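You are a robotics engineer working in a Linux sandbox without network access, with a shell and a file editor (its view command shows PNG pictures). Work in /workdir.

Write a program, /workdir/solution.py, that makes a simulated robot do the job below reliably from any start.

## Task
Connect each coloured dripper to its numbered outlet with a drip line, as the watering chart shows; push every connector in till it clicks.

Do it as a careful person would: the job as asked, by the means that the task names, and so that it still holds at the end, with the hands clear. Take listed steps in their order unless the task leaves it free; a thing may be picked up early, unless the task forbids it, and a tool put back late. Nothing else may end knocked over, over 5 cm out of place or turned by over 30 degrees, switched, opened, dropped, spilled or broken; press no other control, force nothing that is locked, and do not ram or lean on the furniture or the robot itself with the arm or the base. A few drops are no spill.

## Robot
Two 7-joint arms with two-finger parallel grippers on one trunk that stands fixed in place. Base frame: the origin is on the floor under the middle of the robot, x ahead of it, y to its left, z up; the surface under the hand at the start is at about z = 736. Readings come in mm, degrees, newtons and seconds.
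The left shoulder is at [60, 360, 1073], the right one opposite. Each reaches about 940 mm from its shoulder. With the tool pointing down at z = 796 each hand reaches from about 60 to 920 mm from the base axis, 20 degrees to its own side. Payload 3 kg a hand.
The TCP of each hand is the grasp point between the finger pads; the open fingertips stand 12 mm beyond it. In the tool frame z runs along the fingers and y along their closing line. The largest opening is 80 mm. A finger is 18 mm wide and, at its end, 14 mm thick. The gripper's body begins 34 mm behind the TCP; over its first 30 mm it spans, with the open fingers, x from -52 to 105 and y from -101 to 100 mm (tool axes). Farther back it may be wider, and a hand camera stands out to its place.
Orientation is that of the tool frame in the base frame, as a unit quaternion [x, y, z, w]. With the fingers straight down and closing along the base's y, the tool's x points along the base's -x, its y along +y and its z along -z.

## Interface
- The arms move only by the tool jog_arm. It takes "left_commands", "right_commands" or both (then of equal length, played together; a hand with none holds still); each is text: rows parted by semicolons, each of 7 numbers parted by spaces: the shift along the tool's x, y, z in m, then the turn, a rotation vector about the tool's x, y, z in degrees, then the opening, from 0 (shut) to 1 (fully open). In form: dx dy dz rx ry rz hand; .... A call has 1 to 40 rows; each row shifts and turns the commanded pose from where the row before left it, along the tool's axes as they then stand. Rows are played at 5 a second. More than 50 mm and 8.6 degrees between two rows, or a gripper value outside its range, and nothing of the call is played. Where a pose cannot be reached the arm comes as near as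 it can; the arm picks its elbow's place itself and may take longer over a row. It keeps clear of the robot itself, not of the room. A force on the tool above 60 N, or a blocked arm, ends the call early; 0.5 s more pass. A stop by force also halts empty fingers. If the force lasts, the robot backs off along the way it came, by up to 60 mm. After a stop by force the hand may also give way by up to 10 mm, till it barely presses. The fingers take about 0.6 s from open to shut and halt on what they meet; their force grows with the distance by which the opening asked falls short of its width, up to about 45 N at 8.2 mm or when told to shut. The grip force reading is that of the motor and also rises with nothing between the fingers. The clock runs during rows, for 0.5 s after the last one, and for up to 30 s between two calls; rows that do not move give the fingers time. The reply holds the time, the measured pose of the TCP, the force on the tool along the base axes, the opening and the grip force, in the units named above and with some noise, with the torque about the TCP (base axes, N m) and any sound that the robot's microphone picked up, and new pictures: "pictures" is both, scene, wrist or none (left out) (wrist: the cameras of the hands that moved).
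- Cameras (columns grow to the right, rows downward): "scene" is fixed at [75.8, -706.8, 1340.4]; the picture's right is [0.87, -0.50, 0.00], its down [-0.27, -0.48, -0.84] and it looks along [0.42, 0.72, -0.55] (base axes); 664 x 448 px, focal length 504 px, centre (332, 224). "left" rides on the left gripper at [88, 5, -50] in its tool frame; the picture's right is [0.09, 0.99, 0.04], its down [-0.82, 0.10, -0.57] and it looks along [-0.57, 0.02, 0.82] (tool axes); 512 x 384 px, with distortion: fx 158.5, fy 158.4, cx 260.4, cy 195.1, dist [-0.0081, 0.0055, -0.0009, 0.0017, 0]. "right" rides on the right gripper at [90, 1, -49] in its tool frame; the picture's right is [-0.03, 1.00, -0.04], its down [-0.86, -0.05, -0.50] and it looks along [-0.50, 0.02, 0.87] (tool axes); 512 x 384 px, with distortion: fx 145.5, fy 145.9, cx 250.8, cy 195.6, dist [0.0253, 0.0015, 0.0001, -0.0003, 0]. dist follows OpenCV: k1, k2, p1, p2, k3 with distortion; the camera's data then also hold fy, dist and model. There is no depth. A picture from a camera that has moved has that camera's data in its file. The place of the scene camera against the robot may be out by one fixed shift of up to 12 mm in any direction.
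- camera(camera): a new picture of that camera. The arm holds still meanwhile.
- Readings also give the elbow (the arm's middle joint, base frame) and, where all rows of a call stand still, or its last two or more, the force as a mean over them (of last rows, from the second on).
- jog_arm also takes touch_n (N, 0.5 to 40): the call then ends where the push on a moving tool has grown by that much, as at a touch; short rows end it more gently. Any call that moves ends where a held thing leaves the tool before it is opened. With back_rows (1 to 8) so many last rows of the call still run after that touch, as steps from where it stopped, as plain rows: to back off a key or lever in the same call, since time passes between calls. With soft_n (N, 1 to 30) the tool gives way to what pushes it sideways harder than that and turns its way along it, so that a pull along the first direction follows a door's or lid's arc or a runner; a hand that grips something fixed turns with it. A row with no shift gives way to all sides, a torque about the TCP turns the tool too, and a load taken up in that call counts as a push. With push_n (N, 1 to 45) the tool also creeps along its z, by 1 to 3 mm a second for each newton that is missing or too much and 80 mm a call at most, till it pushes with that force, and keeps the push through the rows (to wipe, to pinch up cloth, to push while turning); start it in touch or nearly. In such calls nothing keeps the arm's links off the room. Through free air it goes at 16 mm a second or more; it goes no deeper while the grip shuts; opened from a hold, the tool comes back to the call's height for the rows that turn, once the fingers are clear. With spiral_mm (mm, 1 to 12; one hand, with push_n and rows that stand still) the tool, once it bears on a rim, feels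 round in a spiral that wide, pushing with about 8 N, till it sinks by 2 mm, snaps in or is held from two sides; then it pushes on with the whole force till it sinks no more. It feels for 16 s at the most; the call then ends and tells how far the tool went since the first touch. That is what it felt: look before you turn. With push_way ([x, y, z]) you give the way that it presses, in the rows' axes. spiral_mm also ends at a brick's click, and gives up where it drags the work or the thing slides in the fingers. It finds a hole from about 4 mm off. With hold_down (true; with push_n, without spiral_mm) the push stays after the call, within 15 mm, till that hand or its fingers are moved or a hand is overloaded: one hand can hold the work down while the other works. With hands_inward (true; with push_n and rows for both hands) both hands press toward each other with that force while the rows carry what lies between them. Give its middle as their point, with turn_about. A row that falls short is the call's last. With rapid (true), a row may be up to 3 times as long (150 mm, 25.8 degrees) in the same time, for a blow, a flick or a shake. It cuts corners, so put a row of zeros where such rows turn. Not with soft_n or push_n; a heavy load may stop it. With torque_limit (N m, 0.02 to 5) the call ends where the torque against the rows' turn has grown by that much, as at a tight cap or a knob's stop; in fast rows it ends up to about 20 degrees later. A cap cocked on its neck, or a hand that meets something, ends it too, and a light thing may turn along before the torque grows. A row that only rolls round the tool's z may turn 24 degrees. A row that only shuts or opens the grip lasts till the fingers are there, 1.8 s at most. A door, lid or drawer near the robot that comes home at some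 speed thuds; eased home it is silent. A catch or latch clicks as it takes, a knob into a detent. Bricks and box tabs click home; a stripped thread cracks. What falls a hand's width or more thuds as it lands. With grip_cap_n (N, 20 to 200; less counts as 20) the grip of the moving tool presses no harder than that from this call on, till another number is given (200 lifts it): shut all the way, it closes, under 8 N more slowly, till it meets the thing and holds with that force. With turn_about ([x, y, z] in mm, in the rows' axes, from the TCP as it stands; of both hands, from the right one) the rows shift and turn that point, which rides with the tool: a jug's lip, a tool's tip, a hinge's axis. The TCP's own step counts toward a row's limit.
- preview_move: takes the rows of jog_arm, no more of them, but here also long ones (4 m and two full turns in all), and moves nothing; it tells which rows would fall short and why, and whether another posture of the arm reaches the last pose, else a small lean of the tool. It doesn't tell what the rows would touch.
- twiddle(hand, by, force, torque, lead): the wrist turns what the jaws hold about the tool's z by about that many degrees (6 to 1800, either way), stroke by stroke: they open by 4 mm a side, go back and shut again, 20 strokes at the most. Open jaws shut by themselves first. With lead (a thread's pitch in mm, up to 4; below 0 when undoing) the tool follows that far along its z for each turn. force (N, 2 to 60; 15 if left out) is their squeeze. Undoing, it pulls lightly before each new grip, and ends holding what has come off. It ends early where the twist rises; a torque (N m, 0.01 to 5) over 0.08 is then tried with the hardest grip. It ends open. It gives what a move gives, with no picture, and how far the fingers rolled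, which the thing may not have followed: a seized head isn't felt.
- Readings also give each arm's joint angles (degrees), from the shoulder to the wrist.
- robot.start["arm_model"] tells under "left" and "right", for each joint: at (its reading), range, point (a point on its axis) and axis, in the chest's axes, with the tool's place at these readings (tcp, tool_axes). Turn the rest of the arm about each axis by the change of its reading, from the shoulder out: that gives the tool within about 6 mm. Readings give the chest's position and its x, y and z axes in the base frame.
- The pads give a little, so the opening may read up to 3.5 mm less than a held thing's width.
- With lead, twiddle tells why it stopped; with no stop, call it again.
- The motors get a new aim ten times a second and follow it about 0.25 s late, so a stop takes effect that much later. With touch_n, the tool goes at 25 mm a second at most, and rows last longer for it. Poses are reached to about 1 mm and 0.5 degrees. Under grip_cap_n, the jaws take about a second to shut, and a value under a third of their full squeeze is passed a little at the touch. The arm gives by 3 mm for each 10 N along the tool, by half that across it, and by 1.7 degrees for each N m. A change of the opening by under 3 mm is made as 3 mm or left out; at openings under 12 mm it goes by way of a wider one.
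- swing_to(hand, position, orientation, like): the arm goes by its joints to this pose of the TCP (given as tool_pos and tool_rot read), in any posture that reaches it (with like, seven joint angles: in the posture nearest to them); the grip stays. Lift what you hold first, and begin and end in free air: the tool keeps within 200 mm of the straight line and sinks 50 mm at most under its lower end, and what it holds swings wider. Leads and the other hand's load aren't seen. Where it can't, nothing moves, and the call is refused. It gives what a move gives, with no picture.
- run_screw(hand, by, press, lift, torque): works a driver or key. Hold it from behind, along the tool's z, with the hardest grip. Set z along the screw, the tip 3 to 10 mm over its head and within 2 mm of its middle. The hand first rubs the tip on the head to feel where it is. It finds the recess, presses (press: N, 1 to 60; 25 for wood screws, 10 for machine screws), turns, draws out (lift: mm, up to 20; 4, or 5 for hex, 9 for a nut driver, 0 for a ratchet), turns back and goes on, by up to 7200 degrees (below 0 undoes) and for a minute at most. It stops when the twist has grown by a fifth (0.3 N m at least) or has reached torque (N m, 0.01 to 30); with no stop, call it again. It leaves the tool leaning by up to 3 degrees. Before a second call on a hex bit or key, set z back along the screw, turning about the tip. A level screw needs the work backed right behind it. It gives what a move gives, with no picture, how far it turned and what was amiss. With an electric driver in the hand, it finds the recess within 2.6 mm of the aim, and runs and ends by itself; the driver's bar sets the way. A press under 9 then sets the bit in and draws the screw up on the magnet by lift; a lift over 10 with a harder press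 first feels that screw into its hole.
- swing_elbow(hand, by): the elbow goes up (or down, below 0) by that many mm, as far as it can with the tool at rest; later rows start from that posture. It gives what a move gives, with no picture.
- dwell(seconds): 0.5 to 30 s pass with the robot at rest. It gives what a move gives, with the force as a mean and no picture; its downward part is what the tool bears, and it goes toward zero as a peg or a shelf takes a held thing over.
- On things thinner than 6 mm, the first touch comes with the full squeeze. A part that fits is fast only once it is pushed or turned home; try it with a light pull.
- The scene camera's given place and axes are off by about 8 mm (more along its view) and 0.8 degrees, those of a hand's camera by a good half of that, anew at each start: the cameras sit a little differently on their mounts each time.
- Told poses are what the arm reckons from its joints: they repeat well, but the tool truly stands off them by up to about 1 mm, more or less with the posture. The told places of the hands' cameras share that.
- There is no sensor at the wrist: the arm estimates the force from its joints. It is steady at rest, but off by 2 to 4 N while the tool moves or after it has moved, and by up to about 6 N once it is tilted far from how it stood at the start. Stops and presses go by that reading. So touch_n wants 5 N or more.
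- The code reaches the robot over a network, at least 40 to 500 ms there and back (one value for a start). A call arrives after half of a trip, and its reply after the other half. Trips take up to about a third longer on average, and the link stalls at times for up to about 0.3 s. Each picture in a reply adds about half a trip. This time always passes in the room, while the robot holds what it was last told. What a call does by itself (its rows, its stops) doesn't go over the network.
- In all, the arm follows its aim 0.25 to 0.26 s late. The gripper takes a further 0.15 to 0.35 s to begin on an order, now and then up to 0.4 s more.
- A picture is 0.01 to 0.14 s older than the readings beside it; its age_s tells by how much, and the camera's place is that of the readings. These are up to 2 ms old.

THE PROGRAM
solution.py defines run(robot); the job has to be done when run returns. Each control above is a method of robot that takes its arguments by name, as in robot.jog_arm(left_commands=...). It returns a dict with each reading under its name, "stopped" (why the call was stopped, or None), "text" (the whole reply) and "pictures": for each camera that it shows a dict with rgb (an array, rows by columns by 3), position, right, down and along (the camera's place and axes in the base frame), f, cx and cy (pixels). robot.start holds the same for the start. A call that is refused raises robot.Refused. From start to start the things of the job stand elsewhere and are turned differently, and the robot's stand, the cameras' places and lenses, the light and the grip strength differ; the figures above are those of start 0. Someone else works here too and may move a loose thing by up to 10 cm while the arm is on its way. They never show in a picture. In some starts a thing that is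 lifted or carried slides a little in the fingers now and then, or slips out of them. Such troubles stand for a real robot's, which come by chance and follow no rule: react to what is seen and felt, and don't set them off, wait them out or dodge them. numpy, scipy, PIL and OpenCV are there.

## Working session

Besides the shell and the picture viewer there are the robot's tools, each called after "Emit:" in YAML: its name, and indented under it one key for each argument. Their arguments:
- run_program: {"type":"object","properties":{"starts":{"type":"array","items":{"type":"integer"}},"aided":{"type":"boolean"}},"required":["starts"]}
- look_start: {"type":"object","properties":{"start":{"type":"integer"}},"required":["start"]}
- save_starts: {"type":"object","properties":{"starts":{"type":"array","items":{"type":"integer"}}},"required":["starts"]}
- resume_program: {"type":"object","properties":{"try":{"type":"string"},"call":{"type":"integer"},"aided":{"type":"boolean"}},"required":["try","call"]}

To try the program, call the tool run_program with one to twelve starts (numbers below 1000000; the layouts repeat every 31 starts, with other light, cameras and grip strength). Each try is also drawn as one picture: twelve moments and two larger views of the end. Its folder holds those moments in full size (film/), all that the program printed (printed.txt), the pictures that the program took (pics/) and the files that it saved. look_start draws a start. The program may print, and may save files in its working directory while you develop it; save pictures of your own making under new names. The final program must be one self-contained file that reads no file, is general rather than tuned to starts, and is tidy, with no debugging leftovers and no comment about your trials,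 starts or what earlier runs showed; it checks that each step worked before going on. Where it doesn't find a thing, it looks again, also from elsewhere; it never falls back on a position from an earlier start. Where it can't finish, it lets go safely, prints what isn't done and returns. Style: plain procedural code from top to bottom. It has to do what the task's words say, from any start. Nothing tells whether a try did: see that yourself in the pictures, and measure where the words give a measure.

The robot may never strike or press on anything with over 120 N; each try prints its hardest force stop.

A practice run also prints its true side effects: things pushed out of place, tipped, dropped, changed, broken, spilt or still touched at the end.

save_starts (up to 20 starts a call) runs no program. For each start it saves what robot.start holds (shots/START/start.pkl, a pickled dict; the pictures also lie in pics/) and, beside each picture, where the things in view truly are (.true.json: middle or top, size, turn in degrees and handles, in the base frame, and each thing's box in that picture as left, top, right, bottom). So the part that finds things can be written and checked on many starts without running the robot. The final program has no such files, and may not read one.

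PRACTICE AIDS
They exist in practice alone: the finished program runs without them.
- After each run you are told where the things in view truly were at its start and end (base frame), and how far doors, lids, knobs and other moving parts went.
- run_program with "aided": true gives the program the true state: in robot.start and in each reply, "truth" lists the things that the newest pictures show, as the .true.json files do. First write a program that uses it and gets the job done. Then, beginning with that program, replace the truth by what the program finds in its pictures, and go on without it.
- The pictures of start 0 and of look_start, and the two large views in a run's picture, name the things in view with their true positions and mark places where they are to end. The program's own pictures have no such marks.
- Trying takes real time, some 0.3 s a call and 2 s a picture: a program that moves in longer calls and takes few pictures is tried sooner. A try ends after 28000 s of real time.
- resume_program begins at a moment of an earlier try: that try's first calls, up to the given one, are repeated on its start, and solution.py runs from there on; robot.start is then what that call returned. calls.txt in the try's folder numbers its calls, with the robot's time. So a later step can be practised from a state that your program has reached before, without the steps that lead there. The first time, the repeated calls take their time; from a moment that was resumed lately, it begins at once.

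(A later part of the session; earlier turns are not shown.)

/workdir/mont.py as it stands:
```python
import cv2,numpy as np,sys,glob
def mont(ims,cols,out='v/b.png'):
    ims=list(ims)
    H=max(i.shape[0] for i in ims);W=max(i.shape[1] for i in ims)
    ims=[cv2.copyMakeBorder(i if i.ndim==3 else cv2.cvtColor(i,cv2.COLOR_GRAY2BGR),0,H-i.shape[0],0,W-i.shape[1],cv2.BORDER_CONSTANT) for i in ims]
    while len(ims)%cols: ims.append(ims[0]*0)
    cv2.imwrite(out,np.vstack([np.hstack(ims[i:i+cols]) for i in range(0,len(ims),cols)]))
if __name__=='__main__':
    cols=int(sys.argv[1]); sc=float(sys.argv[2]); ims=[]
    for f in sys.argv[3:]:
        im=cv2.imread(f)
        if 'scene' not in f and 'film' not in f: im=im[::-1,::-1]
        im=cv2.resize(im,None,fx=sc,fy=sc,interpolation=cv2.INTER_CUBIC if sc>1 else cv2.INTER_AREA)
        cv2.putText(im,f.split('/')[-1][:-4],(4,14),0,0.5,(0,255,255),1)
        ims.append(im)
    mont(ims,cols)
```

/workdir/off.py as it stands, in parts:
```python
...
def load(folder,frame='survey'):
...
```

```bash
cd /workdir && cat src/d_connectors.py src/zz_debug.py; cat off.py showlog.py; ls runs/012_start0 runs/012_start0/film
```

```text
# ---------------------------------------------------------------- seeing connectors

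# Round parts along a connector's axis, as (from, to, radius): tail, body and tip; then its line.
CONNECTOR = ((-22.5, -12.5, 4.3), (-12.5, 12.5, 8.0), (12.5, 22.5, 2.5))
LINE_STUB = ((-34.0, -23.0, 2.0),)
RADIUS = 8.0
COLOUR_BLEED = 0.3              # pixels by which orange spreads beyond an edge


def direction(yaw, tilt=0.0):
    yaw, tilt = np.radians([yaw, tilt])
    return np.array([np.cos(yaw) * np.cos(tilt), np.sin(yaw) * np.cos(tilt), np.sin(tilt)])


def new_connector(centre, axis, match=1.0):
    return SimpleNamespace(centre=centre, axis=axis, match=match, tilt=np.degrees(np.arcsin(axis[2])),
                           yaw=np.degrees(np.arctan2(axis[1], axis[0])))


def orange_of(job, view):
    """How much of each pixel is connector orange, from 0 to 1."""
    if not hasattr(view, "orange"):
        hue, saturation, value = cv2.split(hsv_of(job, view))
        sure = (hue_gap(hue, 24) < 11) & (saturation > 0.5) & (value > 0.18)
        chroma = saturation * value * (hue_gap(hue, 23) < 15)
        full = cv2.dilate(chroma * sure, np.ones((5, 5)))
        view.orange = np.clip((chroma / (full + 1e-6) - 0.15) / 0.65, 0, 1) * (full > 0)
    return view.orange


def patch_around(job, views, place, masked=True):
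    """The pixels of these views around a place: their rays, sizes, orange and darkness."""
    columns = []
    for view in views:
        (u, v), depth = project(view, place), (place - view.eye) @ view.axes[:, 2]
        height, width = view.clear.shape
        if not (8 < u < width - 8 and 8 < v < height - 8 and depth > 30):
            continue
        size = depth / view.lens[0, 0]
        stride = max(int(1.2 / size), 1)
        half = int(40 * length(place - view.eye) / depth / size)
        rows, cols = np.mgrid[max(int(v) - half, 0):min(int(v) + half, height):stride,
                              max(int(u) - half, 0):min(int(u) + half, width):stride].reshape(2, -1)
        rays = unit(sight_lines(view, np.c_[cols, rows]) @ view.axes.T)
        near = length(np.cross(rays, place - view.eye)) < 38
        if masked:
            near &= view.clear[rows, cols] > 0
        if near.sum() > 100:
            rows, cols, rays = rows[near], cols[near], rays[near]
            bright = view.rgb[rows, cols].max(1)
            dark = np.clip((0.8 - bright / np.percentile(bright, 60)) / 0.3, 0, 1)
            orange = orange_of(job, view)[rows, cols]
            columns.append((view.eye + 0 * rays, rays, np.full(len(rays), size), orange, dark * (1 - orange)))
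    pixels = dict(zip(("eyes", "rays", "size", "orange", "dark"), map(np.concatenate, zip(*columns))))
    return SimpleNamespace(views=len(columns), **pixels)


def silhouette(patch, centre, axis, parts=CONNECTOR, soft=0.45):
    """How much of each pixel these round parts would cover."""
    cos = patch.rays @ axis
    sin = np.sqrt(np.maximum(1 - cos ** 2, 1e-4))
    offset = patch.eyes - centre
    along = (offset @ axis - cos * np.einsum("ij,ij->i", offset, patch.rays)) / sin
    across = np.abs(np.einsum("ij,ij->i", offset, patch.rays @ np.cross(np.eye(3), axis))) / sin
    gap = np.inf
    for start, end, radius in parts:
        cap = np.abs(cos) * np.sqrt(np.maximum(radius ** 2 - across ** 2, 0))
        beyond = np.abs(along - (start + end) / 2 * sin) - (end - start) / 2 * sin - cap
        gap = np.minimum(gap, np.maximum(across - radius, beyond))
    return 0.5 - 0.5 * np.tanh((gap / patch.size - COLOUR_BLEED) / (2 * soft))


def misfit(values, patch, others=0.0, soft=0.45):
    """Pixel by pixel, how far a connector at (x, y, z, yaw, tilt) is from what is seen."""
    centre, axis = values[:3], direction(*values[3:])
    drawn = np.maximum(silhouette(patch, centre, axis, soft=soft), others)
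    line = silhouette(patch, centre, axis, LINE_STUB, soft)
    return np.r_[(drawn - patch.orange) * (1 - 0.7 * patch.dark), 0.7 * line * (1 - patch.dark) * (1 - others)]


def match_of(values, patch, others=0.0):
    """The share of a connector's outline, and of its close surroundings, that is as expected."""
    centre, axis = values[:3], direction(*values[3:])
    drawn = silhouette(patch, centre, axis)
    around = silhouette(patch, centre, axis, ((-24, 24, RADIUS + 3),))
    wrong = np.abs(np.maximum(drawn, others) - patch.orange) * (1 - 0.7 * patch.dark) * around
    return 1 - wrong.sum() / ((drawn * (1 - others)).sum() + 1e-6)


def fit_lying(patch, seeds, neighbours):
    """The connector that fits a patch best, either way round; flat on the bench is likeliest."""
    def residuals(values, soft):
        raised = np.array([values[2] - RADIUS, values[4] / 3])
        return np.r_[misfit(values, patch, others, soft), raised / (1 + raised ** 2) ** 0.25, min(raised[0], 0)]

    others = np.max([0 * patch.size] + [silhouette(patch, c.centre, c.axis) for c in neighbours], 0)
    best = min(seeds, key=lambda seed: length(residuals(seed, 0.9)))
    fits = []
    for values in (best, best + [0, 0, 0, 180, -2 * best[4]]):
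        for soft in (1.0, 0.45):
            fit = least_squares(residuals, values, args=(soft,), x_scale=[1, 1, 1, 4, 4], ftol=2e-3, max_nfev=15)
            values = fit.x
        fits.append(fit)
    values = min(fits, key=lambda f: f.cost).x
    return new_connector(values[:3], direction(*values[3:]), match_of(values, patch, others))


def fit_near(patch, expected, spread):
    """The connector that fits a patch, about that far (x, y, z, yaw, tilt) from the expected one."""
    def residuals(steps, soft):
        return np.r_[misfit(start + steps * spread, patch, soft=soft), 2 * steps]

    start, steps = np.r_[expected.centre, expected.yaw, expected.tilt], np.zeros(5)
    if not patch.views:
        return new_connector(expected.centre, expected.axis, 0.0)
    for soft in (2.0, 0.45):
        steps = least_squares(residuals, steps, args=(soft,), ftol=1e-4, max_nfev=25).x
    values = start + steps * spread
    return new_connector(values[:3], direction(*values[3:]), match_of(values, patch))


def find_connectors(job, views, xs, ys):
    """The loose connectors between these limits that two or more of the views show."""
    def beside(place, connectors):
        return [c for c in connectors if length(c.centre - place) < 70]

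    def blank(connector):
        along = np.clip((points - connector.centre) @ connector.axis, -9, 9)
        orange[length((points - connector.centre - along[..., None] * connector.axis)[..., :2]) < 11] = 0

    points = grid(np.arange(*xs, 2.0), np.arange(*ys, 2.0), [RADIUS + 2, 30, 50])
    seen = [[sample(view, orange_of(job, view), points[:, :, k]) for k in range(3)] for view in views]
    shares, ok = np.array(seen).transpose(2, 0, 3, 4, 1)
    orange = ((shares * ok).sum(0) - (shares * ok).max(0)) / np.maximum(ok.sum(0) - 1, 1)
    found, plugged = [], [seated(job, port) for port in job.plugged]
    for _ in range(40):
        peaks = blur(np.ascontiguousarray(orange), 2.5) * [1, 0.85, 0.8]
        if peaks.max() < 0.35:
            break
        place = points[np.unravel_index(peaks.argmax(), peaks.shape)]
        orange[length(points - place) < 11] = 0
        patch = patch_around(job, views, place)
        neighbours = beside(place, found + plugged)
        core = silhouette(patch, place, AHEAD, ((-6, 6, 6),)) if patch.views > 1 else None
        if core is None or sum(silhouette(patch, c.centre, c.axis) @ core for c in neighbours) > 0.5 * core.sum():
            continue
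        seeds = [np.r_[place[:2] + shift, place[2] - 2, yaw, 0] for yaw in range(0, 360, 30)
                 for shift in ((0, 0), (6, 0), (-6, 0), (0, 6), (0, -6))]
        connector = fit_lying(patch, seeds, neighbours)
        if connector.match > 0.2:
            found.append(connector)
            blank(connector)
    for k, connector in enumerate(found):
        neighbours = beside(connector.centre, found[:k] + found[k + 1:] + plugged)
        patch = patch_around(job, views, connector.centre)
        if neighbours and patch.views:
            found[k] = fit_lying(patch, [np.r_[connector.centre, connector.yaw, connector.tilt]], neighbours)
    return [connector for connector in found if connector.match > 0.55]


def seated(job, port):
    """A connector as it sits when pushed home in this port."""
    return new_connector(job.ports[port] - 11.5 * AHEAD, AHEAD)


def darkness(views, points):
    """How dark these points are against the bench around them, from 0 to 1."""
    middle = points.reshape(-1, 3).mean(0)
    around = grid(middle[0] + np.arange(-60, 40, 4), middle[1] + np.arange(-60, 60, 4), 0)
    total, count = 0.0, 1e-6
    for view in views:
        bench, bench_ok = sample(view, view.rgb.max(2), around)
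        bright, ok = sample(view, view.rgb.max(2), points)
        if bench_ok.any():
            total = total + ok * np.clip((0.85 - bright / np.percentile(bench[bench_ok], 65)) / 0.45, 0, 1)
            count = count + ok
    return total / count


def line_behind(views, connector):
    """Points every 4 mm along the first 140 mm of a connector's line: the darkest smooth bend."""
    steps = np.arange(1, 36) / 35
    shapes = np.array(list(itertools.product((-6, 0, 6), range(-150, 151, 10), range(-100, 101, 10))))
    headings = np.radians(connector.yaw + 180 + shapes @ [steps ** 0, steps, steps ** 2 - steps])
    tail = (connector.centre - 22 * connector.axis) * [1, 1, 0] + [0, 0, 4]
    points = tail + 4 * np.cumsum(np.stack([np.cos(headings), np.sin(headings), 0 * headings], -1), 1)
    score = np.average(darkness(views, points), 1, 1.5 - steps) - np.abs(shapes).sum(1) / 1500
    return points[score.argmax()]




import pickle as _pickle, copy as _copy, time as _time, sys as _sys, traceback as _tb
_LOG=[]; _OUT=[]
def _fmt(a):
    if isinstance(a,(float,np.floating)): return f"{a:.2f}"
    if isinstance(a,np.ndarray): return np.array2string(a,precision=1,suppress_small=True,max_line_width=250)
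    if isinstance(a,(list,tuple)): return '('+' '.join(_fmt(x) for x in a)+')'
    return str(a)
def trace(*a):
    t=[r['time'] for k,r in _LOG if k=='reply' and 'time' in r]
    s=f"#{sum(k=='reply' for k,r in _LOG)-1} t{t[-1] if t else 0} "+' '.join(_fmt(x) for x in a)
    if _LOG: _OUT.append(s)
    else: print(s)
def true_offset(job,connector):
    T=[(np.array(t['centre'])-job.origin)@job.axes for t in job.reading.get('truth') or [] if t['name']=='line connector']
    T=[t-connector.centre for t in T if length(t-connector.centre)<25]
    return ('TRUE',min(T,key=length)) if T else ''
def mark(job,name):
    _LOG.append(('mark',(name,{k:_copy.deepcopy(v) for k,v in vars(job).items() if k not in ('robot','reading')})))
class _Spy:
    def __init__(s,robot): s._r=robot; s.start=robot.start; s.Refused=robot.Refused; s._keep(robot.start,'start',{})
    def _keep(s,r,name,kw):
        d=dict(r); d['call']=(name,kw); d['pictures']={c:dict(p,rgb=cv2.imencode('.png',np.asarray(p['rgb']))[1]) for c,p in (r.get('pictures') or {}).items()}
        d['who']=[f.name for f in _tb.extract_stack()[-9:-2]]
        _LOG.append(('reply',d))
        odd=[l.replace('out of reach, approached as far as the arm can','OOR')[:100] for l in r['text'].split('\n') if not l.startswith(('left_','right_','chest','time','left joints','right joints','taken','stops so far','every row'))]
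        if odd and name!='swing_elbow': trace('   ..',[w for w in d['who'] if w not in ('move','play')][-2:],odd)
    def __getattr__(s,name):
        def f(**kw):
            r=getattr(s._r,name)(**kw); s._keep(r,name,kw); return r
        return f
_run=run
def run(robot):
    t=_time.time(); c=_time.process_time()
    try: _run(_Spy(robot))
    finally:
        trace('real',_time.time()-t,'cpu',_time.process_time()-c,'pics',sum(len(r['pictures']) for k,r in _LOG if k=='reply'))
        _pickle.dump(_LOG,open('log.pkl','wb')); open('trace.txt','w').write('\n'.join(_OUT)+'\n')
import pickle,glob,sys,os
import numpy as np, cv2
from types import SimpleNamespace
np.set_printoptions(precision=1,suppress=True,linewidth=200)
SRC=[f for f in sorted(glob.glob('src/[a-y]_*.py'))]
for f in SRC: exec(compile(open(f).read(),f,'exec'),globals())
def trace(*a): print(*a)
def mark(*a): pass
from mont import mont
def load(folder,frame='survey'):
    log=pickle.load(open(folder+'/log.pkl','rb'))
    marks={}
    for k,r in log:
        if k=='mark': marks[r[0]]=r[1]
    job=SimpleNamespace(**marks[frame])
    groups={};cur=[];truth={}
    n=-1
    for k,r in log:
        if k=='mark': groups.setdefault(r[0],[]).extend(cur);cur=[];continue
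        n+=1
        if 'left_tool_pos' in r: job.reading=r
        for c,p in r['pictures'].items():
            if c=='scene': continue
            v=new_view(job,c,dict(p,rgb=cv2.imdecode(p['rgb'],1))); v.call=n; v.truth=r.get('truth'); v.reading=job.reading; cur.append(v)
    groups['end']=cur
    return job,groups,log
def bgr(x): return (np.clip(x,0,1)*255).astype(np.uint8)[...,::-1].copy()
def load9(s):
    job,g,log=load(f'runs/009_start{s}')
    holes=holes_in_row(job,g['ports'])
    row=[h[0] for h in holes]
    rebase(job,row[-5]*[1,1,0],row[0]-row[-1])
    for k in g:
        for v in g[k]: place_view(job,v)
    return job,g,log
def true_conns(job,truths):
    out={}
    for tr in truths:
        lines=[t for t in tr or [] if t['name']=='drip line']
        for t in tr or []:
            if t['name']=='line connector':
                c=np.array(t['centre']); a=None
                best=[np.array(k) for l in lines for k in l.get('corners',[]) if 17<length(np.array(k)-c)<24]
                y=np.radians(t['yaw']+90); a=np.array([np.cos(y),np.sin(y),0.])
                out[tuple(c)]=((c-job.origin)@job.axes,a@job.axes,t['tilt'])
    return list(out.values())
def draw_conn(v,cs,scale=1):
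    im=bgr(v.rgb)
    if scale!=1: im=cv2.resize(im,None,fx=scale,fy=scale,interpolation=cv2.INTER_CUBIC)
    for c in cs:
        b=unit(np.cross(c.axis,UP)); u=np.cross(b,c.axis); a=np.linspace(0,2*np.pi,24)
        ring=np.cos(a)[:,None]*b+np.sin(a)[:,None]*u
        for (s0,s1,r),col in zip(CONNECTOR,((255,0,0),(255,255,0),(0,255,0))):
            p=project(v,np.r_[c.centre+s0*c.axis+r*ring,c.centre+s1*c.axis+r*ring])
            if np.abs(p).max()>900: continue
            h=cv2.convexHull((((p+0.5)*scale-0.5)*16).astype(np.int32))
            cv2.polylines(im,[h],True,col,1,cv2.LINE_AA,4)
    return im
def crop_conn(v,c,size=160,cs=None,mm=45):
    p=project(v,c.centre); d=(c.centre-v.eye)@v.axes[:,2]; half=mm*v.lens[0,0]/d; sc=size/2/half
    im=draw_conn(v,cs or [c],sc); return cv2.getRectSubPix(im,(size,size),tuple(map(float,(p+.5)*sc)))[::-1,::-1].copy()
# usage: showlog.py folder first last [scale]  -> wrist pictures between calls
import sys,pickle,cv2,numpy as np
from mont import mont
log=[r for k,r in pickle.load(open(sys.argv[1]+'/log.pkl','rb')) if k=='reply']
sel=[]
for a in sys.argv[2].split(','):
    a=a.split('-'); sel+=range(int(a[0]),int(a[-1])+1)
sc=float(sys.argv[3]) if len(sys.argv)>3 else 0.75
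ims=[]
for n in sel:
    for c,p in log[n]['pictures'].items():
        im=cv2.imdecode(p['rgb'],1)[...,::-1]
        if c!='scene': im=im[::-1,::-1]
        im=cv2.resize(np.ascontiguousarray(im),None,fx=sc,fy=sc,interpolation=cv2.INTER_AREA if sc<1 else cv2.INTER_CUBIC)
        im=np.clip(im*(125/np.median(im)),0,255).astype(np.uint8)
        cv2.putText(im,f'{n} {c}',(4,14),0,0.5,(0,255,255),1); ims.append(im)
mont(ims,min(len(ims),int(1540/(512*sc))))
runs/012_start0:
calls.txt
film
film.png
log.pkl
pics
printed.txt
solution.py
trace.txt

runs/012_start0/film:
00_0s.png
01_18s.png
02_34s.png
03_54s.png
04_75s.png
05_103s.png
06_115s.png
07_139s.png
08_181s.png
09_213s.png
10_252s.png
11_292s.png
```

View /workdir/start0/pics/000_scene.png

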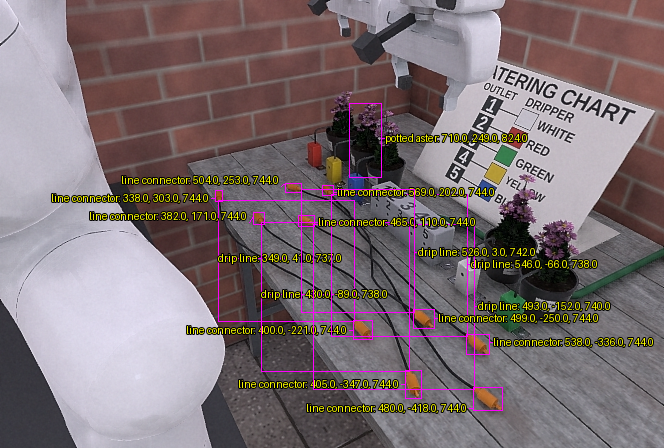

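```bash
cd /workdir && cut -c1-220 runs/012_start5/trace.txt | head -120
```

```text
#8 t17.4 mount left [ 6.1  6.5  2.4  0.4 -0.7  0.2 -0.5] 3018 0.38
#8 t17.4 mount right [  0.8   3.8 -10.3  -0.1   0.2   0.1  -1. ] 3250 0.21
#13 t29.4 ports [554.3 -43.2 739.2] ([ -0.  384.7  39.2] [ -0.  284.4  39.3] [ -0.  184.5  39.2] [ 0.  79.9 39.1] [ 0. 40. 39.] [ 0.   0.  38.8] [  0.  -39.9  38.8] [ -0.  -79.9  38.6] [  -0.  -184.7   38.7] [   0.  -284
#16 t35.5 chart {-1: np.float64(0.04737381047376515), 4: np.float64(0.2435036229104329)} (0 1 2 3) [-18.3   2.4 -32.9]
#24 t48.7 ===== red
#28 t56.9 survey right ([ -22 -178    7  -88   90] [ -38 -350    7 -104   90] [ -88  -69    8 -114   92] [ -82 -261    6 -103   90] [-162 -136    7  -74   91])
#28 t56.9 rake right [-88.5 -68.8   8.3] -114.22 at -54.39 -33.93 room 8.00
#31 t66.4   down 1.44 [ 0.9 -0.6  1.7]
#40 t82.3 survey right ([ -22 -178    7  -88   91] [-147  -73    8 -104   92] [ -36 -338    7  -94   90] [ -81 -255    6  -86   89] [-162 -136    7  -75   91])
#43 t93.8 grasp right [-147.3  -73.4    8.  -104.3   -8.1   92.1] moved [-0.1 -0.2  0.5] depth 10.30 pitch 15
#46 t101.0   down [-0.6 -0.1  0.9] [1.  0.1 1.8] (101.80 43.60 -53.40 139.60 62.10 36.00 102.70)
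#47 t102.4   shut 14.80 28.20
#54 t138.1 survey left ([-110 -124    8   89   92] [-160 -135    8  -75   91] [-126 -278    8  -99   88])
#57 t146.2 grasp left [-110.8 -123.7    7.8   88.8   -2.3   90.1] moved [-0.6 -0.1 -0.1] depth 10.30 pitch 15
#60 t152.9   down [ 0.  -0.5 -0. ] [ 0.9 -0.8  2.7] (99.00 69.20 -54.90 88.70 51.10 63.40 118.00)
#61 t155.5   shut 15.10 28.30
#66 t171.8    .. (take_left_end tug) (stopped in row 26 (left hand): the force on the tool changed by as much as was asked; the commanded )
#66 t171.8 tug left True 497.39 ([-0.2 -5.2  1.5] [1.4 3.9 1.4])
#69 t196.4   carry halted ([-0.8 -0.7 -0.5])
#70 t197.4   carry halted ([-0.6 -0.7 -0.4])
#71 t198.5   carry halted ([-0.7 -0.8 -0.5])
#72 t199.5   carry halted ([-0.7 -0.9 -0.5])
#72 t199.5 MISHAP red a hand could not get to its place
#83 t241.4 survey left ([-165 -159    8  -75   92] [-162 -115    8   62   89])
#86 t248.4 grasp left [-162.6 -114.3    8.1   62.3   -6.5   91.7] moved [-0.1  0.1  0.3] depth 10.30 pitch 15
#89 t255.2   down [ 2.1  3.2 -1.1] [0.2 0.5 1.1] (95.60 50.60 -37.80 106.80 34.10 40.40 99.90)
#89 t255.2 MISHAP red the fingers did not get down beside the connector
#97 t287.4 survey left ([-167 -161    8  -76   92] [-164 -115    8   62   90])
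#100 t294.8 grasp left [-163.9 -114.5    8.1   62.3   -6.1   92.1] moved [-0.   0.1  0.4] depth 10.30 pitch 15
#103 t301.5   down [ 0.7  2.5 -1.3] [0.2 1.2 0.6] (95.20 50.10 -36.90 107.10 32.40 40.00 101.20)
#104 t302.9   shut 14.80 28.20
#109 t317.9    .. (take_left_end tug) (stopped in row 23 (left hand): the force on the tool changed by as much as was asked; the commanded )
#109 t317.9 tug left True 496.61 ([-0.6 -4.8  1. ] [0.8 4.2 0. ])
#111 t338.9   carry halted ([-0.1 -1.6  0.5] [ 1.4 -0.6  0.7])
#112 t339.9   carry halted ([-0.  -1.6  0.3] [ 1.2 -0.9  0.7])
#113 t340.9   carry halted ([-0.  -1.6  0.3] [ 1.3 -0.8  0.8])
#114 t342.0   carry halted ([-0.  -1.6  0.3] [ 1.3 -0.7  0.8])
#114 t342.0 MISHAP red a hand could not get to its place
#122 t366.9   carry halted ([0.2 0.9 0.7])
#123 t367.9   carry halted ([0.3 0.9 0.6])
#124 t368.9   carry halted ([0.2 1.1 0.6])
#125 t369.9   carry halted ([0.1 1.  0.5])
#125 t369.9 MISHAP red a hand could not get to its place
#125 t369.9 ===== yellow
#126 t370.9   carry halted ([0.2 1.  0.7])
#127 t371.9   carry halted ([0.2 0.9 0.7])
#128 t372.9   carry halted ([0.2 1.  0.7])
#129 t373.9   carry halted ([0.3 0.9 0.7])
#129 t373.9 MISHAP yellow a hand could not get to its place
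#130 t374.9   carry halted ([0.3 1.  0.7])
#131 t375.9   carry halted ([0.3 1.  0.7])
#132 t376.9   carry halted ([0.3 1.  0.7])
#133 t377.9   carry halted ([0.2 0.9 0.7])
#133 t377.9 MISHAP yellow a hand could not get to its place
#134 t378.9   carry halted ([0.2 1.  0.8])
#135 t379.9   carry halted ([0.1 1.  0.6])
#136 t380.9   carry halted ([0.1 1.  0.7])
#137 t382.0   carry halted ([0.1 0.9 0.7])
#137 t382.0 MISHAP yellow a hand could not get to its place
#138 t383.0   carry halted ([0.1 1.  0.6])
#139 t384.0   carry halted ([-0.   1.   0.7])
#140 t385.0   carry halted ([-0.   1.   0.7])
#141 t386.0   carry halted ([-0.1  1.1  0.6])
#141 t386.0 MISHAP yellow a hand could not get to its place
#141 t386.0 ===== blue
#142 t387.0   carry halted ([0.1 1.  0.6])
#143 t388.0   carry halted ([0.1 0.9 0.7])
#144 t389.0   carry halted ([-0.   1.   0.6])
#145 t390.0   carry halted ([0.1 0.9 0.5])
#145 t390.0 MISHAP blue a hand could not get to its place
#146 t391.0   carry halted ([-0.   1.   0.6])
#147 t392.0   carry halted ([0.1 1.1 0.7])
#148 t393.0   carry halted ([-0.   1.   0.6])
#149 t394.0   carry halted ([-0.   1.1  0.6])
#149 t394.0 MISHAP blue a hand could not get to its place
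#150 t395.0   carry halted ([-0.   0.9  0.6])
#151 t396.0   carry halted ([-0.1  1.   0.7])
#152 t397.0   carry halted ([-0.   1.   0.6])
#153 t398.0   carry halted ([-0.   0.9  0.7])
#153 t398.0 MISHAP blue a hand could not get to its place
#154 t399.0   carry halted ([0.1 1.  0.6])
#155 t400.1   carry halted ([-0.   1.   0.6])
#156 t401.0   carry halted ([-0.   1.1  0.6])
#157 t402.1   carry halted ([-0.   1.1  0.6])
#157 t402.1 MISHAP blue a hand could not get to its place
#157 t402.1 ===== white
#158 t403.1   carry halted ([-0.1  1.   0.7])
#159 t404.1   carry halted ([-0.1  1.1  0.7])
#160 t405.1   carry halted ([-0.1  1.1  0.7])
#161 t406.1   carry halted ([-0.   1.1  0.6])
#161 t406.1 MISHAP white a hand could not get to its place
#162 t407.1   carry halted ([-0.1  1.   0.7])
#163 t408.1   carry halted ([-0.   1.   0.7])
#164 t409.1   carry halted ([0.1 1.  0.6])
#165 t410.1   carry halted ([-0.   1.1  0.7])
#165 t410.1 MISHAP white a hand could not get to its place
#166 t411.1   carry halted ([-0.   1.1  0.6])
#167 t412.1   carry halted ([-0.   1.   0.7])
#168 t413.1   carry halted ([-0.   1.1  0.7])
#169 t414.1   carry halted ([0.1 1.1 0.6])
#169 t414.1 MISHAP white a hand could not get to its place
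#170 t415.1   carry halted ([-0.   1.   0.6])
#171 t416.2   carry halted ([-0.1  0.9  0.6])
#172 t417.2   carry halted ([-0.   1.1  0.6])
#173 t418.2   carry halted ([-0.   1.   0.6])
#173 t418.2 MISHAP white a hand could not get to its place
#173 t418.2 ===== green
#174 t419.2   carry halted ([0.1 1.1 0.7])
#175 t420.3   carry halted ([-0.   1.1  0.5])
#176 t421.3   carry halted ([-0.   1.   0.6])
#177 t422.3   carry halted ([-0.   1.   0.6])
#177 t422.3 MISHAP green a hand could not get to its place
#178 t423.3   carry halted ([0.1 1.  0.7])
#179 t424.3   carry halted ([0.1 1.1 0.6])
#180 t425.3   carry halted ([-0.   1.1  0.6])
#181 t426.3   carry halted ([-0.   1.   0.7])
#181 t426.3 MISHAP green a hand could not get to its place
#182 t427.3   carry halted ([0.1 1.  0.5])
#183 t428.3   carry halted ([0.2 1.  0.8])
#184 t429.3   carry halted ([0.1 1.  0.7])
```

```bash
cd /workdir && cat > calls.py <<'EOF'
# usage: calls.py folder first last : poses per call, with the expected pose from the rows
import sys,pickle,numpy as np
from scipy.spatial.transform import Rotation as R
np.set_printoptions(precision=1,suppress=True,linewidth=250)
L=pickle.load(open(sys.argv[1]+'/log.pkl','rb'))
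log=[r for k,r in L if k=='reply']
m=[r[1] for k,r in L if k=='mark'][-1]
O,A=m['origin'],m['axes']
a,b=int(sys.argv[2]),int(sys.argv[3])
prev=None
for n,r in enumerate(log):
    if 'left_tool_pos' not in r: continue
    if a<=n<=b:
        name,kw=r['call']
        hs=[h for h in('left','right') if h+'_commands' in kw or kw.get('hand')==h]
        for h in hs:
            p=np.array(prev[h+'_tool_pos']);M=R.from_quat(prev[h+'_tool_rot']).as_matrix();nr=0
            for row in kw.get(h+'_commands','').split(';'):
                if row.strip():
                    v=np.array(row.split(),float);p=p+M@v[:3]*1000;M=M@R.from_rotvec(np.radians(v[3:6])).as_matrix();nr+=1
            q=np.array(r[h+'_tool_pos']);N=R.from_quat(r[h+'_tool_rot']).as_matrix()
            e=R.from_matrix(A.T@N@np.diag([-1,1,-1])).as_euler('ZXY',degrees=True)
            print(n,r['time'],[w for w in r['who'] if w not in('move','play')][-1],h[0],nr,'t'+str(kw.get('touch_n','')),(q-O)@A,e[[0,2,1]]*[1,-1,1],'err',(q-p)@A,'%.1f'%np.degrees(R.from_matrix(M.T@N).magnitude()),'F',np.array(r[h+'_wrist_force'])@A,'o',r[h+'_opening'],'STOP' if r['stopped'] else '', np.array(r[h+'_joint angles']).round().astype(int) if len(sys.argv)>4 else '')
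    prev=r
EOF
python3 calls.py runs/012_start5 40 75 j
```

```text
40 82.3 look_from r 5 t [ -94.7 -414.   180.2] [  0.  -30.3   0. ] err [ 0.4 -0.1 -0.6] 0.0 F [-1.3  2.1  2. ] o 79.9  [-30   5  19 134  -7  71  -5]
41 86.7 look_from r 11 t [-87.8 -36.9 115.8] [ -0.  -15.1  -0. ] err [-0.4  0.8  0.3] 0.2 F [-0.6  1.7 -0.7] o 79.9  [ -3  21  35 130  -5  46  38]
42 88.1 look_from r 3 t [ -87.9 -107.9  116.2] [ -0.  -15.1   0.1] err [-0.  -0.9  0.3] 0.1 F [0.3 1.9 1.7] o 79.9  [ -9  15  34 137  -2  44  29]
43 93.8 grasp r 18 t [-146.3  -69.2   61.7] [-104.6   11.4   -0.2] err [ 0.4 -0.8  0.1] 0.4 F [1.3 0.  2.7] o 79.9  [110  42 -64 140  52  44 111]
44 97.0 set_fingers r 2 t [-146.3  -69.2   61.8] [-104.6   11.4   -0.2] err [0.  0.  0.1] 0.0 F [1.3 0.  2.7] o 27.5  [110  42 -64 140  52  44 111]
45 99.0 grasp r 7 t7 [-146.5  -68.8   34.3] [-104.2    7.1    0.1] err [ 0.   0.7 -0.1] 0.3 F [-0.1 -0.   2.5] o 27.5  [104  42 -56 140  60  37 104]
46 101.0 grasp r 7 t6 [-146.8  -69.2   19.8] [-104.2    7.1    0.1] err [-0.3 -0.3 -0.5] 0.0 F [1.  0.1 1.8] o 27.5  [102  44 -53 140  62  36 103]
47 102.4 set_fingers r 2 t [-146.8  -69.2   19.8] [-104.2    7.1    0.1] err [0. 0. 0.] 0.0 F [1.1 0.1 1.8] o 14.8  [102  44 -53 140  62  36 103]
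48 105.6 carry r 6 t13 [-146.8  -69.1   80.5] [-104.2    7.1   -0. ] err [ 0.1 -0.2 -0.4] 0.2 F [0.9 0.2 1.2] o 14.6  [112  37 -67 143  52  40 108]
49 108.9 carry r 13 t13 [-124.8  -89.1   81.1] [-34.8  -0.    0.1] err [ 0.8 -0.1  0.6] 0.4 F [ 1.5 -0.3  1.1] o 14.6  [ 93  23 -53 147  45  26  37]
50 110.3 raise_elbow r 0 t [-125.3  -89.    81.1] [-34.8   0.    0.3] err [-0.5  0.1  0. ] 0.2 F [ 0.4 -0.6  1. ] o 14.6  [ 72  15 -34 149  25  20  51]
51 123.9 carry r 23 t13 [-139.8 -409.3   61.6] [-34.8  -0.    0.1] err [-0.8  0.1  1.6] 0.2 F [ 1.9 -0.5  0.4] o 14.6  [ 30  11 -36 162  34  11  -2]
52 133.7 carry r 16 t13 [-183.2 -629.1   61.6] [-34.7  -5.2  -3.7] err [0.8 0.4 0.4] 0.2 F [-0.   0.8  1.2] o 14.6  [  6  22 -45 147  30  25 -28]
53 136.5 look_from l 11 t [-55.8 -63.2 179.9] [ -0.1 -30.1   0.2] err [-1.5 -0.7 -0.8] 0.5 F [-0.4 -1.8  2.5] o 79.9  [44 40 -4 82 21 84 32]
54 138.1 look_from l 4 t [ -95.4 -173.1  179.6] [ -0.1 -30.    0.1] err [0.7 0.  0.1] 0.2 F [-0.4 -2.7  1.8] o 79.9  [50 50  0 64 22 88 42]
55 140.1 look_from l 4 t [ -50.3 -159.9  114.6] [  0.1 -15.2   0.1] err [ 0.4 -0.5 -0. ] 0.3 F [ 0.7 -2.   2.3] o 79.9  [54 50 -7 73 18 69 39]
56 141.4 look_from l 3 t [-50.3 -89.3 114.7] [  0.1 -15.2   0.1] err [ 0.1  0.5 -0. ] 0.0 F [ 0.5 -1.4  1. ] o 79.9  [52 41 -8 90 18 62 34]
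57 146.2 grasp l 16 t [-110.  -128.4   60.7] [89.2 13.1  0.2] err [ 0.4 -0.1  0.3] 0.3 F [-0.6 -0.5  1.5] o 79.9  [101  66 -58  90  49  67 118]
58 148.9 set_fingers l 2 t [-110.1 -128.3   60.8] [89.2 13.1  0.2] err [-0.1  0.1  0.1] 0.0 F [-0.5 -0.6  1.7] o 27.2  [101  66 -58  90  49  67 118]
59 150.9 grasp l 7 t7 [-111.2 -128.4   31.5] [89.2 12.7 -0. ] err [-0.4  0.  -1.1] 0.5 F [-0.4 -0.3  2.3] o 27.2  [100  68 -56  89  51  64 118]
60 152.9 grasp l 7 t6 [-110.9 -128.7   18.3] [89.2 12.7 -0. ] err [ 0.3 -0.3  0.8] 0.0 F [ 0.9 -0.8  2.7] o 27.2  [ 99  69 -55  89  51  63 118]
61 155.5 set_fingers l 2 t [-110.9 -128.7   18.2] [88.7 12.7  0. ] err [ 0.   0.  -0.1] 0.5 F [0.2 0.1 1.4] o 15.1  [ 99  69 -55  89  51  63 118]
62 159.1 carry l 6 t13 [-110.6 -128.5   79.4] [88.7 12.7  0. ] err [ 0.2  0.2 -0.5] 0.0 F [ 1.2  0.9 -1.4] o 15.1  [102  64 -59  91  48  68 117]
62 159.1 carry r 6 t13 [-152.8 -568.9   81.6] [-35.   -0.3  -0.2] err [ 0.7  0.3 -0.1] 0.3 F [ 0.4 -0.7  1. ] o 14.6  [ 14  14 -46 154  29  20 -21]
63 161.9 carry l 11 t13 [-125.1 -128.6   78.8] [35. -0.  0.] err [-0.4 -0.1 -0.6] 0.2 F [ 0.1 -1.2  1.7] o 15.1  [100  52 -50 103  51  51  59]
64 163.4 raise_elbow l 0 t [-124.9 -128.8   78.9] [35. -0.  0.] err [ 0.2 -0.2  0.1] 0.0 F [ 2.2 -0.9  0.6] o 15.1  [ 78  39 -24 105  23  40  74]
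65 166.0 carry l 4 t13 [-124.8  -88.    78.5] [35. -0.  0.] err [ 0.1  0.  -0.4] 0.0 F [ 0.1 -2.2  1.3] o 15.1  [ 77  35 -24 113  23  37  71]
66 171.8 tug l 40 t6 [-125.1  -49.9   79.2] [35.2 -0.1 -0.1] err [ -0.2 -27.    0.7] 0.2 F [-0.2 -5.2  1.5] o 15.1 STOP [ 76  31 -24 120  23  34  68]
67 173.2 tug l 4 t [-124.5  -86.    79.3] [35. -0.  0.] err [ 0.5  1.4 -0.7] 0.0 F [-0.9 -1.2  1.3] o 15.1  [ 76  35 -24 113  23  36  71]
68 192.9 carry l 33 t13 [-122.6  387.    80.5] [35.  -0.2  0.1] err [2.3 0.8 1.2] 0.2 F [0.2 0.8 0.5] o 15.1  [ 44   9 -38 158  21  16  20]
68 192.9 carry r 33 t13 [-122.   -95.7   81.8] [-35.3  -0.4  -0.1] err [-1.4 -0.9 -0.3] 0.0 F [1.5 1.1 0.8] o 14.6  [ 65  14 -30 149  21  20  54]
69 196.4 carry r 6 t13 [-91.1 -35.7  82.1] [-35.3  -0.4  -0.1] err [0.6 0.2 0.4] 0.0 F [-0.8 -0.7 -0.5] o 14.6  [ 64  21 -26 138  22  26  56]
70 197.4 carry r 2 t13 [-91.1 -35.7  82.2] [-35.3  -0.4  -0.1] err [0.  0.  0.1] 0.0 F [-0.6 -0.7 -0.4] o 14.6  [ 64  21 -26 138  22  26  56]
71 198.5 carry r 2 t13 [-91.1 -35.7  82.2] [-35.3  -0.4  -0.1] err [0. 0. 0.] 0.0 F [-0.7 -0.8 -0.5] o 14.6  [ 64  21 -26 138  22  26  56]
72 199.5 carry r 2 t13 [-91.1 -35.7  82.2] [-35.3  -0.4  -0.1] err [0. 0. 0.] 0.0 F [-0.7 -0.9 -0.5] o 14.6  [ 64  21 -26 138  22  26  56]
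73 200.9 lay_down l 3 t12 [-137.5  388.6   80.8] [35.  -0.2  0.1] err [ 0.1 -0.6 -0.2] 0.2 F [2.1 0.4 0.6] o 15.7  [ 45   7 -39 160  19  15  21]
74 204.1 lay_down l 13 t6 [-135.   391.4   22.2] [35.  -0.3 -0. ] err [ 0.   1.1 -0.1] 0.1 F [-2.  -1.7  1.6] o 15.5  [ 29  21 -18 154  48   9  -2]
75 205.5 set_fingers l 2 t [-134.8  391.3   22.4] [35.  -0.2  0.2] err [ 0.2 -0.1  0.2] 0.2 F [-1.  -1.2  0.7] o 27.5  [ 30  21 -18 154  47   9  -1]
```

```bash
cd /workdir && python3 calls.py runs/012_start5 17 39; python3 calls.py runs/012_start5 76 112; python3 - <<'EOF'
import pickle
L=[r for k,r in pickle.load(open('/workdir/runs/012_start5/log.pkl','rb')) if k=='reply']
for n in (50,66,68): print(L[n]['text'],'\n')
EOF
```

```text
17 37.3 withdraw l 4 t [-125.2  220.9  230. ] [-36.6  22.   -0.1] err [ 0.1  0.5 -0.4] 0.2 F [2.7 1.6 0.5] o 79.9  
18 39.3 withdraw l 7 t [-100.   220.4  245.3] [-0.1 -0.3 -0. ] err [ 0.2 -0.5  0.3] 0.4 F [-1.4 -0.3  2.1] o 79.9  
19 40.2 raise_elbow l 0 t [-100.   220.5  245.4] [-0.2 -0.2 -0. ] err [-0.   0.1  0.1] 0.2 F [-1.2 -0.4  2.1] o 79.9  
20 41.8 park l 5 t [-90.  330.1 190. ] [ 0.2  0.  -0.1] err [-0.3 -0.  -0.4] 0.5 F [ 0.1 -1.3  0.9] o 79.9  
21 43.2 withdraw r 4 t [-125.   -40.7  230.2] [ 6.7 22.   0. ] err [-0.4 -0.5 -0.1] 0.0 F [0.9 0.9 0.5] o 79.9  
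22 44.6 withdraw r 4 t [-99.9 -40.3 245.4] [0.2 0.1 0.1] err [0.1 0.4 0.2] 0.2 F [1.2 0.6 0.7] o 79.9  
23 45.5 raise_elbow r 0 t [-99.9 -40.3 245.3] [0.2 0.2 0.1] err [ 0.   0.  -0.1] 0.1 F [1.3 0.7 0.6] o 79.9  
24 48.7 park r 13 t [ -89.9 -499.9  189.9] [0.2 0.1 0.2] err [-1.9 -0.2  0.5] 0.2 F [ 1.6  0.8 -0.2] o 79.9  
25 51.9 look_from r 12 t [-54.8 -69.5 179.8] [ -0.1 -30.    0. ] err [ 1.7  0.7 -1.9] 0.4 F [-1. -0.  0.] o 79.9  
26 53.5 look_from r 5 t [ -94.9 -185.   179.6] [ -0.2 -30.1  -0. ] err [-0.  -0.7 -0.2] 0.2 F [ 0.4 -0.5  0.3] o 79.9  
27 55.2 look_from r 5 t [ -54.5 -299.6  179.6] [ -0.1 -30.2   0. ] err [0.8 0.4 0.1] 0.1 F [-1.3  1.2  0.8] o 79.9  
28 56.9 look_from r 5 t [ -94.8 -414.   180.1] [ -0.2 -30.   -0. ] err [-0.2  0.4  0.4] 0.2 F [-0.3  1.9  1.8] o 79.9  
29 61.6 rake r 13 t [-55.4 -32.9  68.3] [ 0.3 17.9  0. ] err [-2.4  0.7 -0.8] 0.5 F [ 0.8 -0.6  1.2] o 0.0  
30 64.2 rake r 10 t8 [-54.9 -32.9  25.2] [ 0.3 17.9  0. ] err [ 0.6 -0.   0.9] 0.0 F [1.5 0.6 1.6] o 0.0  
31 66.4 rake r 8 t6 [-55.1 -33.   15.5] [ 0.3 17.9  0. ] err [-0.2 -0.1  0.1] 0.0 F [ 0.9 -0.6  1.7] o 0.0  
32 70.7 rake r 18 t18 [-125.3  -32.6   15.1] [ 0.1  5.  -0.1] err [0.4 0.8 0.8] 0.3 F [1.1 1.1 1.1] o 0.0  
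33 71.9 rake r 3 t [-122.5  -31.4   40.6] [-0.   5.  -0.3] err [ 0.2 -0.2 -0.7] 0.2 F [0.1 0.  1. ] o 0.0  
34 73.3 withdraw r 4 t [-125.3  -31.6  115.6] [ 0.1  5.2 -0.3] err [-0.1 -0.3  0.1] 0.2 F [ 0.4 -0.2  2.2] o 0.0  
35 74.8 withdraw r 2 t [-100.1  -31.1  130.8] [ 0.2 -0.3 -0. ] err [0.2 0.5 0.1] 0.5 F [-0.1 -0.3  0.1] o 79.9  
36 75.7 raise_elbow r 0 t [-100.   -31.1  130.8] [ 0.2 -0.3 -0. ] err [0.1 0.  0. ] 0.0 F [-0.1 -0.2  0.1] o 79.9  
37 77.3 look_from r 5 t [-55.6 -69.  180.3] [  0.1 -30.3  -0.1] err [-1.1 -0.7 -0.2] 0.2 F [-1.2  1.2  0.5] o 79.9  
38 79.0 look_from r 5 t [ -95.3 -184.4  180.5] [  0.  -30.3   0. ] err [ 0.2 -0.5 -0.1] 0.1 F [-0.8  0.4  1.3] o 79.9  
39 80.6 look_from r 5 t [ -55.2 -299.   180.7] [  0.  -30.3   0. ] err [-0.   0.2  0.5] 0.0 F [-0.6  0.4  1.1] o 79.9  
76 207.2 withdraw l 5 t [-122.4  390.6  115.3] [35.  -0.1  0.4] err [-0.1 -0.6 -0.1] 0.2 F [ 1.4 -0.1  1.2] o 27.5  
77 209.0 withdraw l 6 t [-97.6 391.4 130.4] [-0.2  0.1 -0.1] err [-0.2  0.9  0.1] 0.5 F [-0.3  0.9  1. ] o 79.9  
78 209.9 raise_elbow l 0 t [-97.7 391.3 130.3] [-0.1  0.1 -0.1] err [-0.1 -0.1 -0.1] 0.1 F [-0.2  1.   1.3] o 79.9  
79 211.3 park l 4 t [-87.8 331.8 190.3] [-0.   0.1  0.1] err [ 0.1 -0.7 -0.1] 0.3 F [-1.1  1.  -0.2] o 79.9  
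80 227.2 carry r 27 t13 [-137.9 -407.    60.4] [-35.3  -0.4  -0.1] err [ 0.4  0.2 -1.1] 0.0 F [ 0.4  0.8 -0.2] o 14.6  
81 237.0 carry r 16 t13 [-182.5 -627.    60.7] [-35.   -5.4  -4. ] err [ 1.6 -0.3  0.4] 0.3 F [ 1.5 -0.8  0.3] o 14.6  
82 240.0 look_from l 11 t [-54.6 -58.  179.2] [ -0.2 -29.9  -0. ] err [-0.9  0.7 -1.2] 0.1 F [-0.7 -2.3  2.4] o 79.9  
83 241.4 look_from l 4 t [ -94.8 -168.6  179.3] [ -0.2 -29.8  -0. ] err [ 0.1 -0.8  0.1] 0.1 F [-0.5 -2.6  2.2] o 79.9  
84 243.1 look_from l 3 t [-101.6 -147.4  114.4] [ -0.2 -14.9   0.1] err [0.3 0.2 0.1] 0.2 F [ 0.  -0.9  2.2] o 79.9  
85 244.4 look_from l 3 t [-101.2  -76.7  114. ] [ -0.2 -14.9   0.1] err [ 0.2  0.8 -0.5] 0.0 F [-0.5 -2.2  1.3] o 79.9  
86 248.4 grasp l 13 t [-163.1 -115.6   59.4] [62.2 10.1  0. ] err [ 0.4 -0.4 -0.2] 0.1 F [ 0.1 -0.1  1. ] o 79.9  
87 251.2 set_fingers l 2 t [-163.2 -115.6   59.5] [62.3 10.   0. ] err [-0.1 -0.   0.1] 0.2 F [0.2 0.  0.9] o 26.6  
88 253.2 grasp l 7 t7 [-163.  -115.6   32.2] [62.2  8.8 -0.1] err [ 0.3 -0.2  0.5] 0.3 F [ 1.4 -0.1 -0.4] o 26.6  
89 255.2 grasp l 7 t6 [-162.6 -115.1   17.8] [62.2  8.8 -0.1] err [ 0.3  0.5 -0.4] 0.0 F [0.2 0.5 1.1] o 26.6  
90 256.8 withdraw l 5 t [-123.1 -115.   113.9] [62.2  8.8 -0.1] err [ 0.2  0.6 -0.1] 0.0 F [ 0.5 -1.1  2.2] o 26.6  
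91 259.2 withdraw l 9 t [ -98.7 -115.3  129.1] [-0.1  0.1  0.3] err [-0.6 -0.2  0.1] 0.1 F [ 1.7 -0.  -0.8] o 79.9  
92 260.3 raise_elbow l 0 t [ -98.4 -115.6  129.4] [-0.1  0.1  0.2] err [ 0.3 -0.3  0.3] 0.1 F [2.2 0.6 0.4] o 79.9  
93 263.5 park l 13 t [-88.2 332.  190. ] [-0.  -0.1  0.2] err [-0.7 -0.1 -1.2] 0.3 F [ 0.5 -0.1  1.4] o 79.9  
94 273.3 carry r 16 t13 [-138.1 -407.4   60.4] [-35.4  -0.5   0.1] err [-1.  -0.4  0.8] 0.6 F [ 1.1 -1.2  0.7] o 14.6  
95 283.1 carry r 16 t13 [-183.1 -627.1   60.5] [-34.9  -5.8  -3.7] err [ 1.6 -0.1  1.1] 0.4 F [1.1 0.6 0.2] o 14.6  
96 285.9 look_from l 11 t [-54.7 -58.4 178.8] [ -0.2 -30.2   0.1] err [-1.3  0.2  1.3] 0.3 F [-1.5 -3.4  1.5] o 79.9  
97 287.4 look_from l 4 t [ -94.6 -168.3  178.4] [ -0.2 -30.1   0.1] err [ 0.5 -0.1 -0.3] 0.0 F [ 0.5 -2.1  3.1] o 79.9  
98 289.1 look_from l 3 t [-103.  -147.4  114.1] [  0.1 -15.2   0.1] err [ 0.8 -0.3  0.6] 0.3 F [-0.9 -1.   1.5] o 79.9  
99 290.3 look_from l 3 t [-102.8  -76.8  114.3] [ -0.  -15.2   0.1] err [0.3 0.6 0.1] 0.1 F [-0.3 -0.6  0.2] o 79.9  
100 294.8 grasp l 13 t [-164.8 -115.6   59.5] [62.   9.5  0.2] err [ 0.2  0.1 -0.5] 0.2 F [0.5 0.5 1.7] o 79.9  
101 297.5 set_fingers l 2 t [-164.9 -115.6   59.6] [62.   9.4  0.2] err [-0.1 -0.   0.1] 0.2 F [0.5 0.5 1.5] o 27.4  
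102 299.5 grasp l 7 t7 [-165.4 -115.4   31.6] [62.   9.2 -0.1] err [-0.4  0.1 -0.2] 0.5 F [-0.4  0.5  0.2] o 27.4  
103 301.5 grasp l 7 t6 [-165.4 -116.    17.6] [62.   9.2 -0.1] err [-0.  -0.6 -0. ] 0.0 F [0.2 1.2 0.6] o 27.4  
104 302.9 set_fingers l 2 t [-165.1 -115.9   17.6] [62.   8.9  0. ] err [0.3 0.1 0. ] 0.3 F [0.2 0.6 0.9] o 14.8  
105 306.6 carry l 6 t13 [-165.5 -115.5   79. ] [62.  9. -0.] err [-0.5  0.4  0.2] 0.1 F [ 0.3 -0.1 -0.1] o 14.8  
105 306.6 carry r 6 t13 [-152.2 -567.7   80.5] [-35.3  -0.7  -0.2] err [ 0.6 -1.   0. ] 0.2 F [ 0.8  0.  -0.3] o 14.6  
106 309.1 carry l 6 t13 [-123.7 -116.    78.8] [34.8 -0.1  0.1] err [ 0.7 -0.3 -0.2] 0.2 F [ 0.7 -2.   0.4] o 14.8  
107 310.4 raise_elbow l 0 t [-123.5 -116.1   78.9] [34.7 -0.1  0. ] err [ 0.2 -0.1  0.1] 0.2 F [ 0.7 -1.4 -0.6] o 14.8  
108 312.6 carry l 4 t13 [-123.8  -80.6   79.3] [34.8 -0.2  0.1] err [-0.5  0.2  0.4] 0.2 F [ 0.7 -0.7  1.4] o 14.8  
109 317.9 tug l 40 t6 [-124.4  -46.6   79.4] [34.8 -0.2  0.1] err [ -0.8 -31.1   0.2] 0.0 F [-0.6 -4.8  1. ] o 14.8 STOP 
110 319.3 tug l 4 t [-124.3  -82.1   79. ] [34.9  0.3  0. ] err [ 0.7  1.1 -1. ] 0.3 F [1.3 0.5 1.6] o 14.8  
111 338.9 carry l 33 t13 [-124.5  386.1   80.9] [34.9  0.1 -0. ] err [-0.7  0.3  0.4] 0.2 F [-0.1 -1.6  0.5] o 14.8  
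111 338.9 carry r 33 t13 [-118.2  -98.2   82.7] [-35.4  -0.9  -0.1] err [ 0.6 -0.1 -0.8] 0.0 F [ 1.4 -0.6  0.7] o 14.6  
112 339.9 carry l 2 t13 [-124.6  386.    80.9] [34.9  0.1 -0. ] err [-0.1 -0.1  0. ] 0.0 F [-0.  -1.6  0.3] o 14.8  
112 339.9 carry r 2 t13 [-118.   -98.4   82.8] [-35.4  -0.9  -0.1] err [ 0.2 -0.2  0.1] 0.0 F [ 1.2 -0.9  0.7] o 14.6  
time: 110.3
left_tool_pos: [476.2, 289.7, 929.2]
left_tool_rot: [0.017, 1.0, -0.001, 0.0]
left_wrist_force: [0.9, 1.0, 1.6]
left_moment: [-0.05, 0.09, 0.02]
left_opening: 79.9
left_gripper_force: 0.0
left_joint angles: [30.5, -8.1, -21.5, 151.3, -4.9, 36.3, 11.2]
left_elbow: [103.0, 369.8, 1396.9]
right_tool_pos: [425.9, -127.7, 820.3]
right_tool_rot: [0.316, 0.949, 0.002, 0.001]
right_wrist_force: [0.4, -0.6, 1.0]
right_moment: [-0.01, -0.07, -0.09]
right_opening: 14.6
right_gripper_force: 27.8
right_joint angles: [71.5, 14.9, -34.5, 148.8, 24.9, 20.4, 51.3]
right_elbow: [151.1, -235.0, 1360.9]
right hand out of reach, approached as far as the arm can: row 1
chest position: [-0.1, -0.1, 1073.0]
chest axes: [[1.0, 0.0, 0.0], [0.0, 1.0, 0.0001], [0.0, -0.0001, 1.0]] 

time: 171.8
left_tool_pos: [427.5, -88.6, 818.4]
left_tool_rot: [-0.285, 0.959, -0.001, -0.001]
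left_wrist_force: [-0.4, -5.2, 1.5]
left_moment: [0.07, 0.13, 0.02]
left_opening: 15.1
left_gripper_force: 28.0
left_joint angles: [75.9, 31.4, -24.5, 119.7, 23.2, 33.5, 68.0]
left_elbow: [149.1, 147.0, 1304.0]
right_tool_pos: [381.3, -602.9, 820.2]
right_tool_rot: [0.321, 0.947, 0.002, -0.004]
right_wrist_force: [1.5, 3.8, 1.4]
right_moment: [0.08, 0.02, -0.06]
right_opening: 14.6
right_gripper_force: 28.3
right_joint angles: [14.5, 13.5, -45.4, 153.6, 29.5, 19.8, -20.8]
right_elbow: [201.0, -384.0, 1367.0]
left joints allow a turn about the tool's z of: [330.0, -70.0]
chest position: [-0.2, -0.0, 1073.0]
chest axes: [[1.0, 0.0, 0.0], [0.0, 1.0, 0.0], [0.0, 0.0, 1.0]]
stopped in row 26 (left hand): the force on the tool changed by as much as was asked; the commanded pose now lies on the row's line, as far along as the tool got 

time: 192.9
left_tool_pos: [445.6, 347.9, 819.7]
left_tool_rot: [-0.284, 0.959, 0.0, -0.002]
left_wrist_force: [0.2, 0.8, 0.5]
left_moment: [-0.19, 0.05, -0.03]
left_opening: 15.1
left_gripper_force: 28.3
left_joint angles: [44.5, 9.3, -37.9, 157.5, 21.1, 16.3, 19.6]
left_elbow: [178.0, 315.9, 1374.0]
right_tool_pos: [429.0, -134.5, 821.0]
right_tool_rot: [0.32, 0.947, 0.0, -0.004]
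right_wrist_force: [1.5, 1.0, 0.8]
right_moment: [-0.06, 0.15, 0.0]
right_opening: 14.6
right_gripper_force: 28.6
right_joint angles: [64.8, 13.8, -29.6, 149.0, 20.9, 20.4, 53.5]
right_elbow: [159.1, -246.2, 1362.8]
left joints allow a turn about the tool's z of: [240.0, -130.0]
right joints allow a turn about the tool's z of: [90.0, -320.0]
chest position: [-0.2, -0.0, 1073.0]
chest axes: [[1.0, 0.0, 0.0], [0.0, 1.0, 0.0], [0.0, 0.0, 1.0]] 
```

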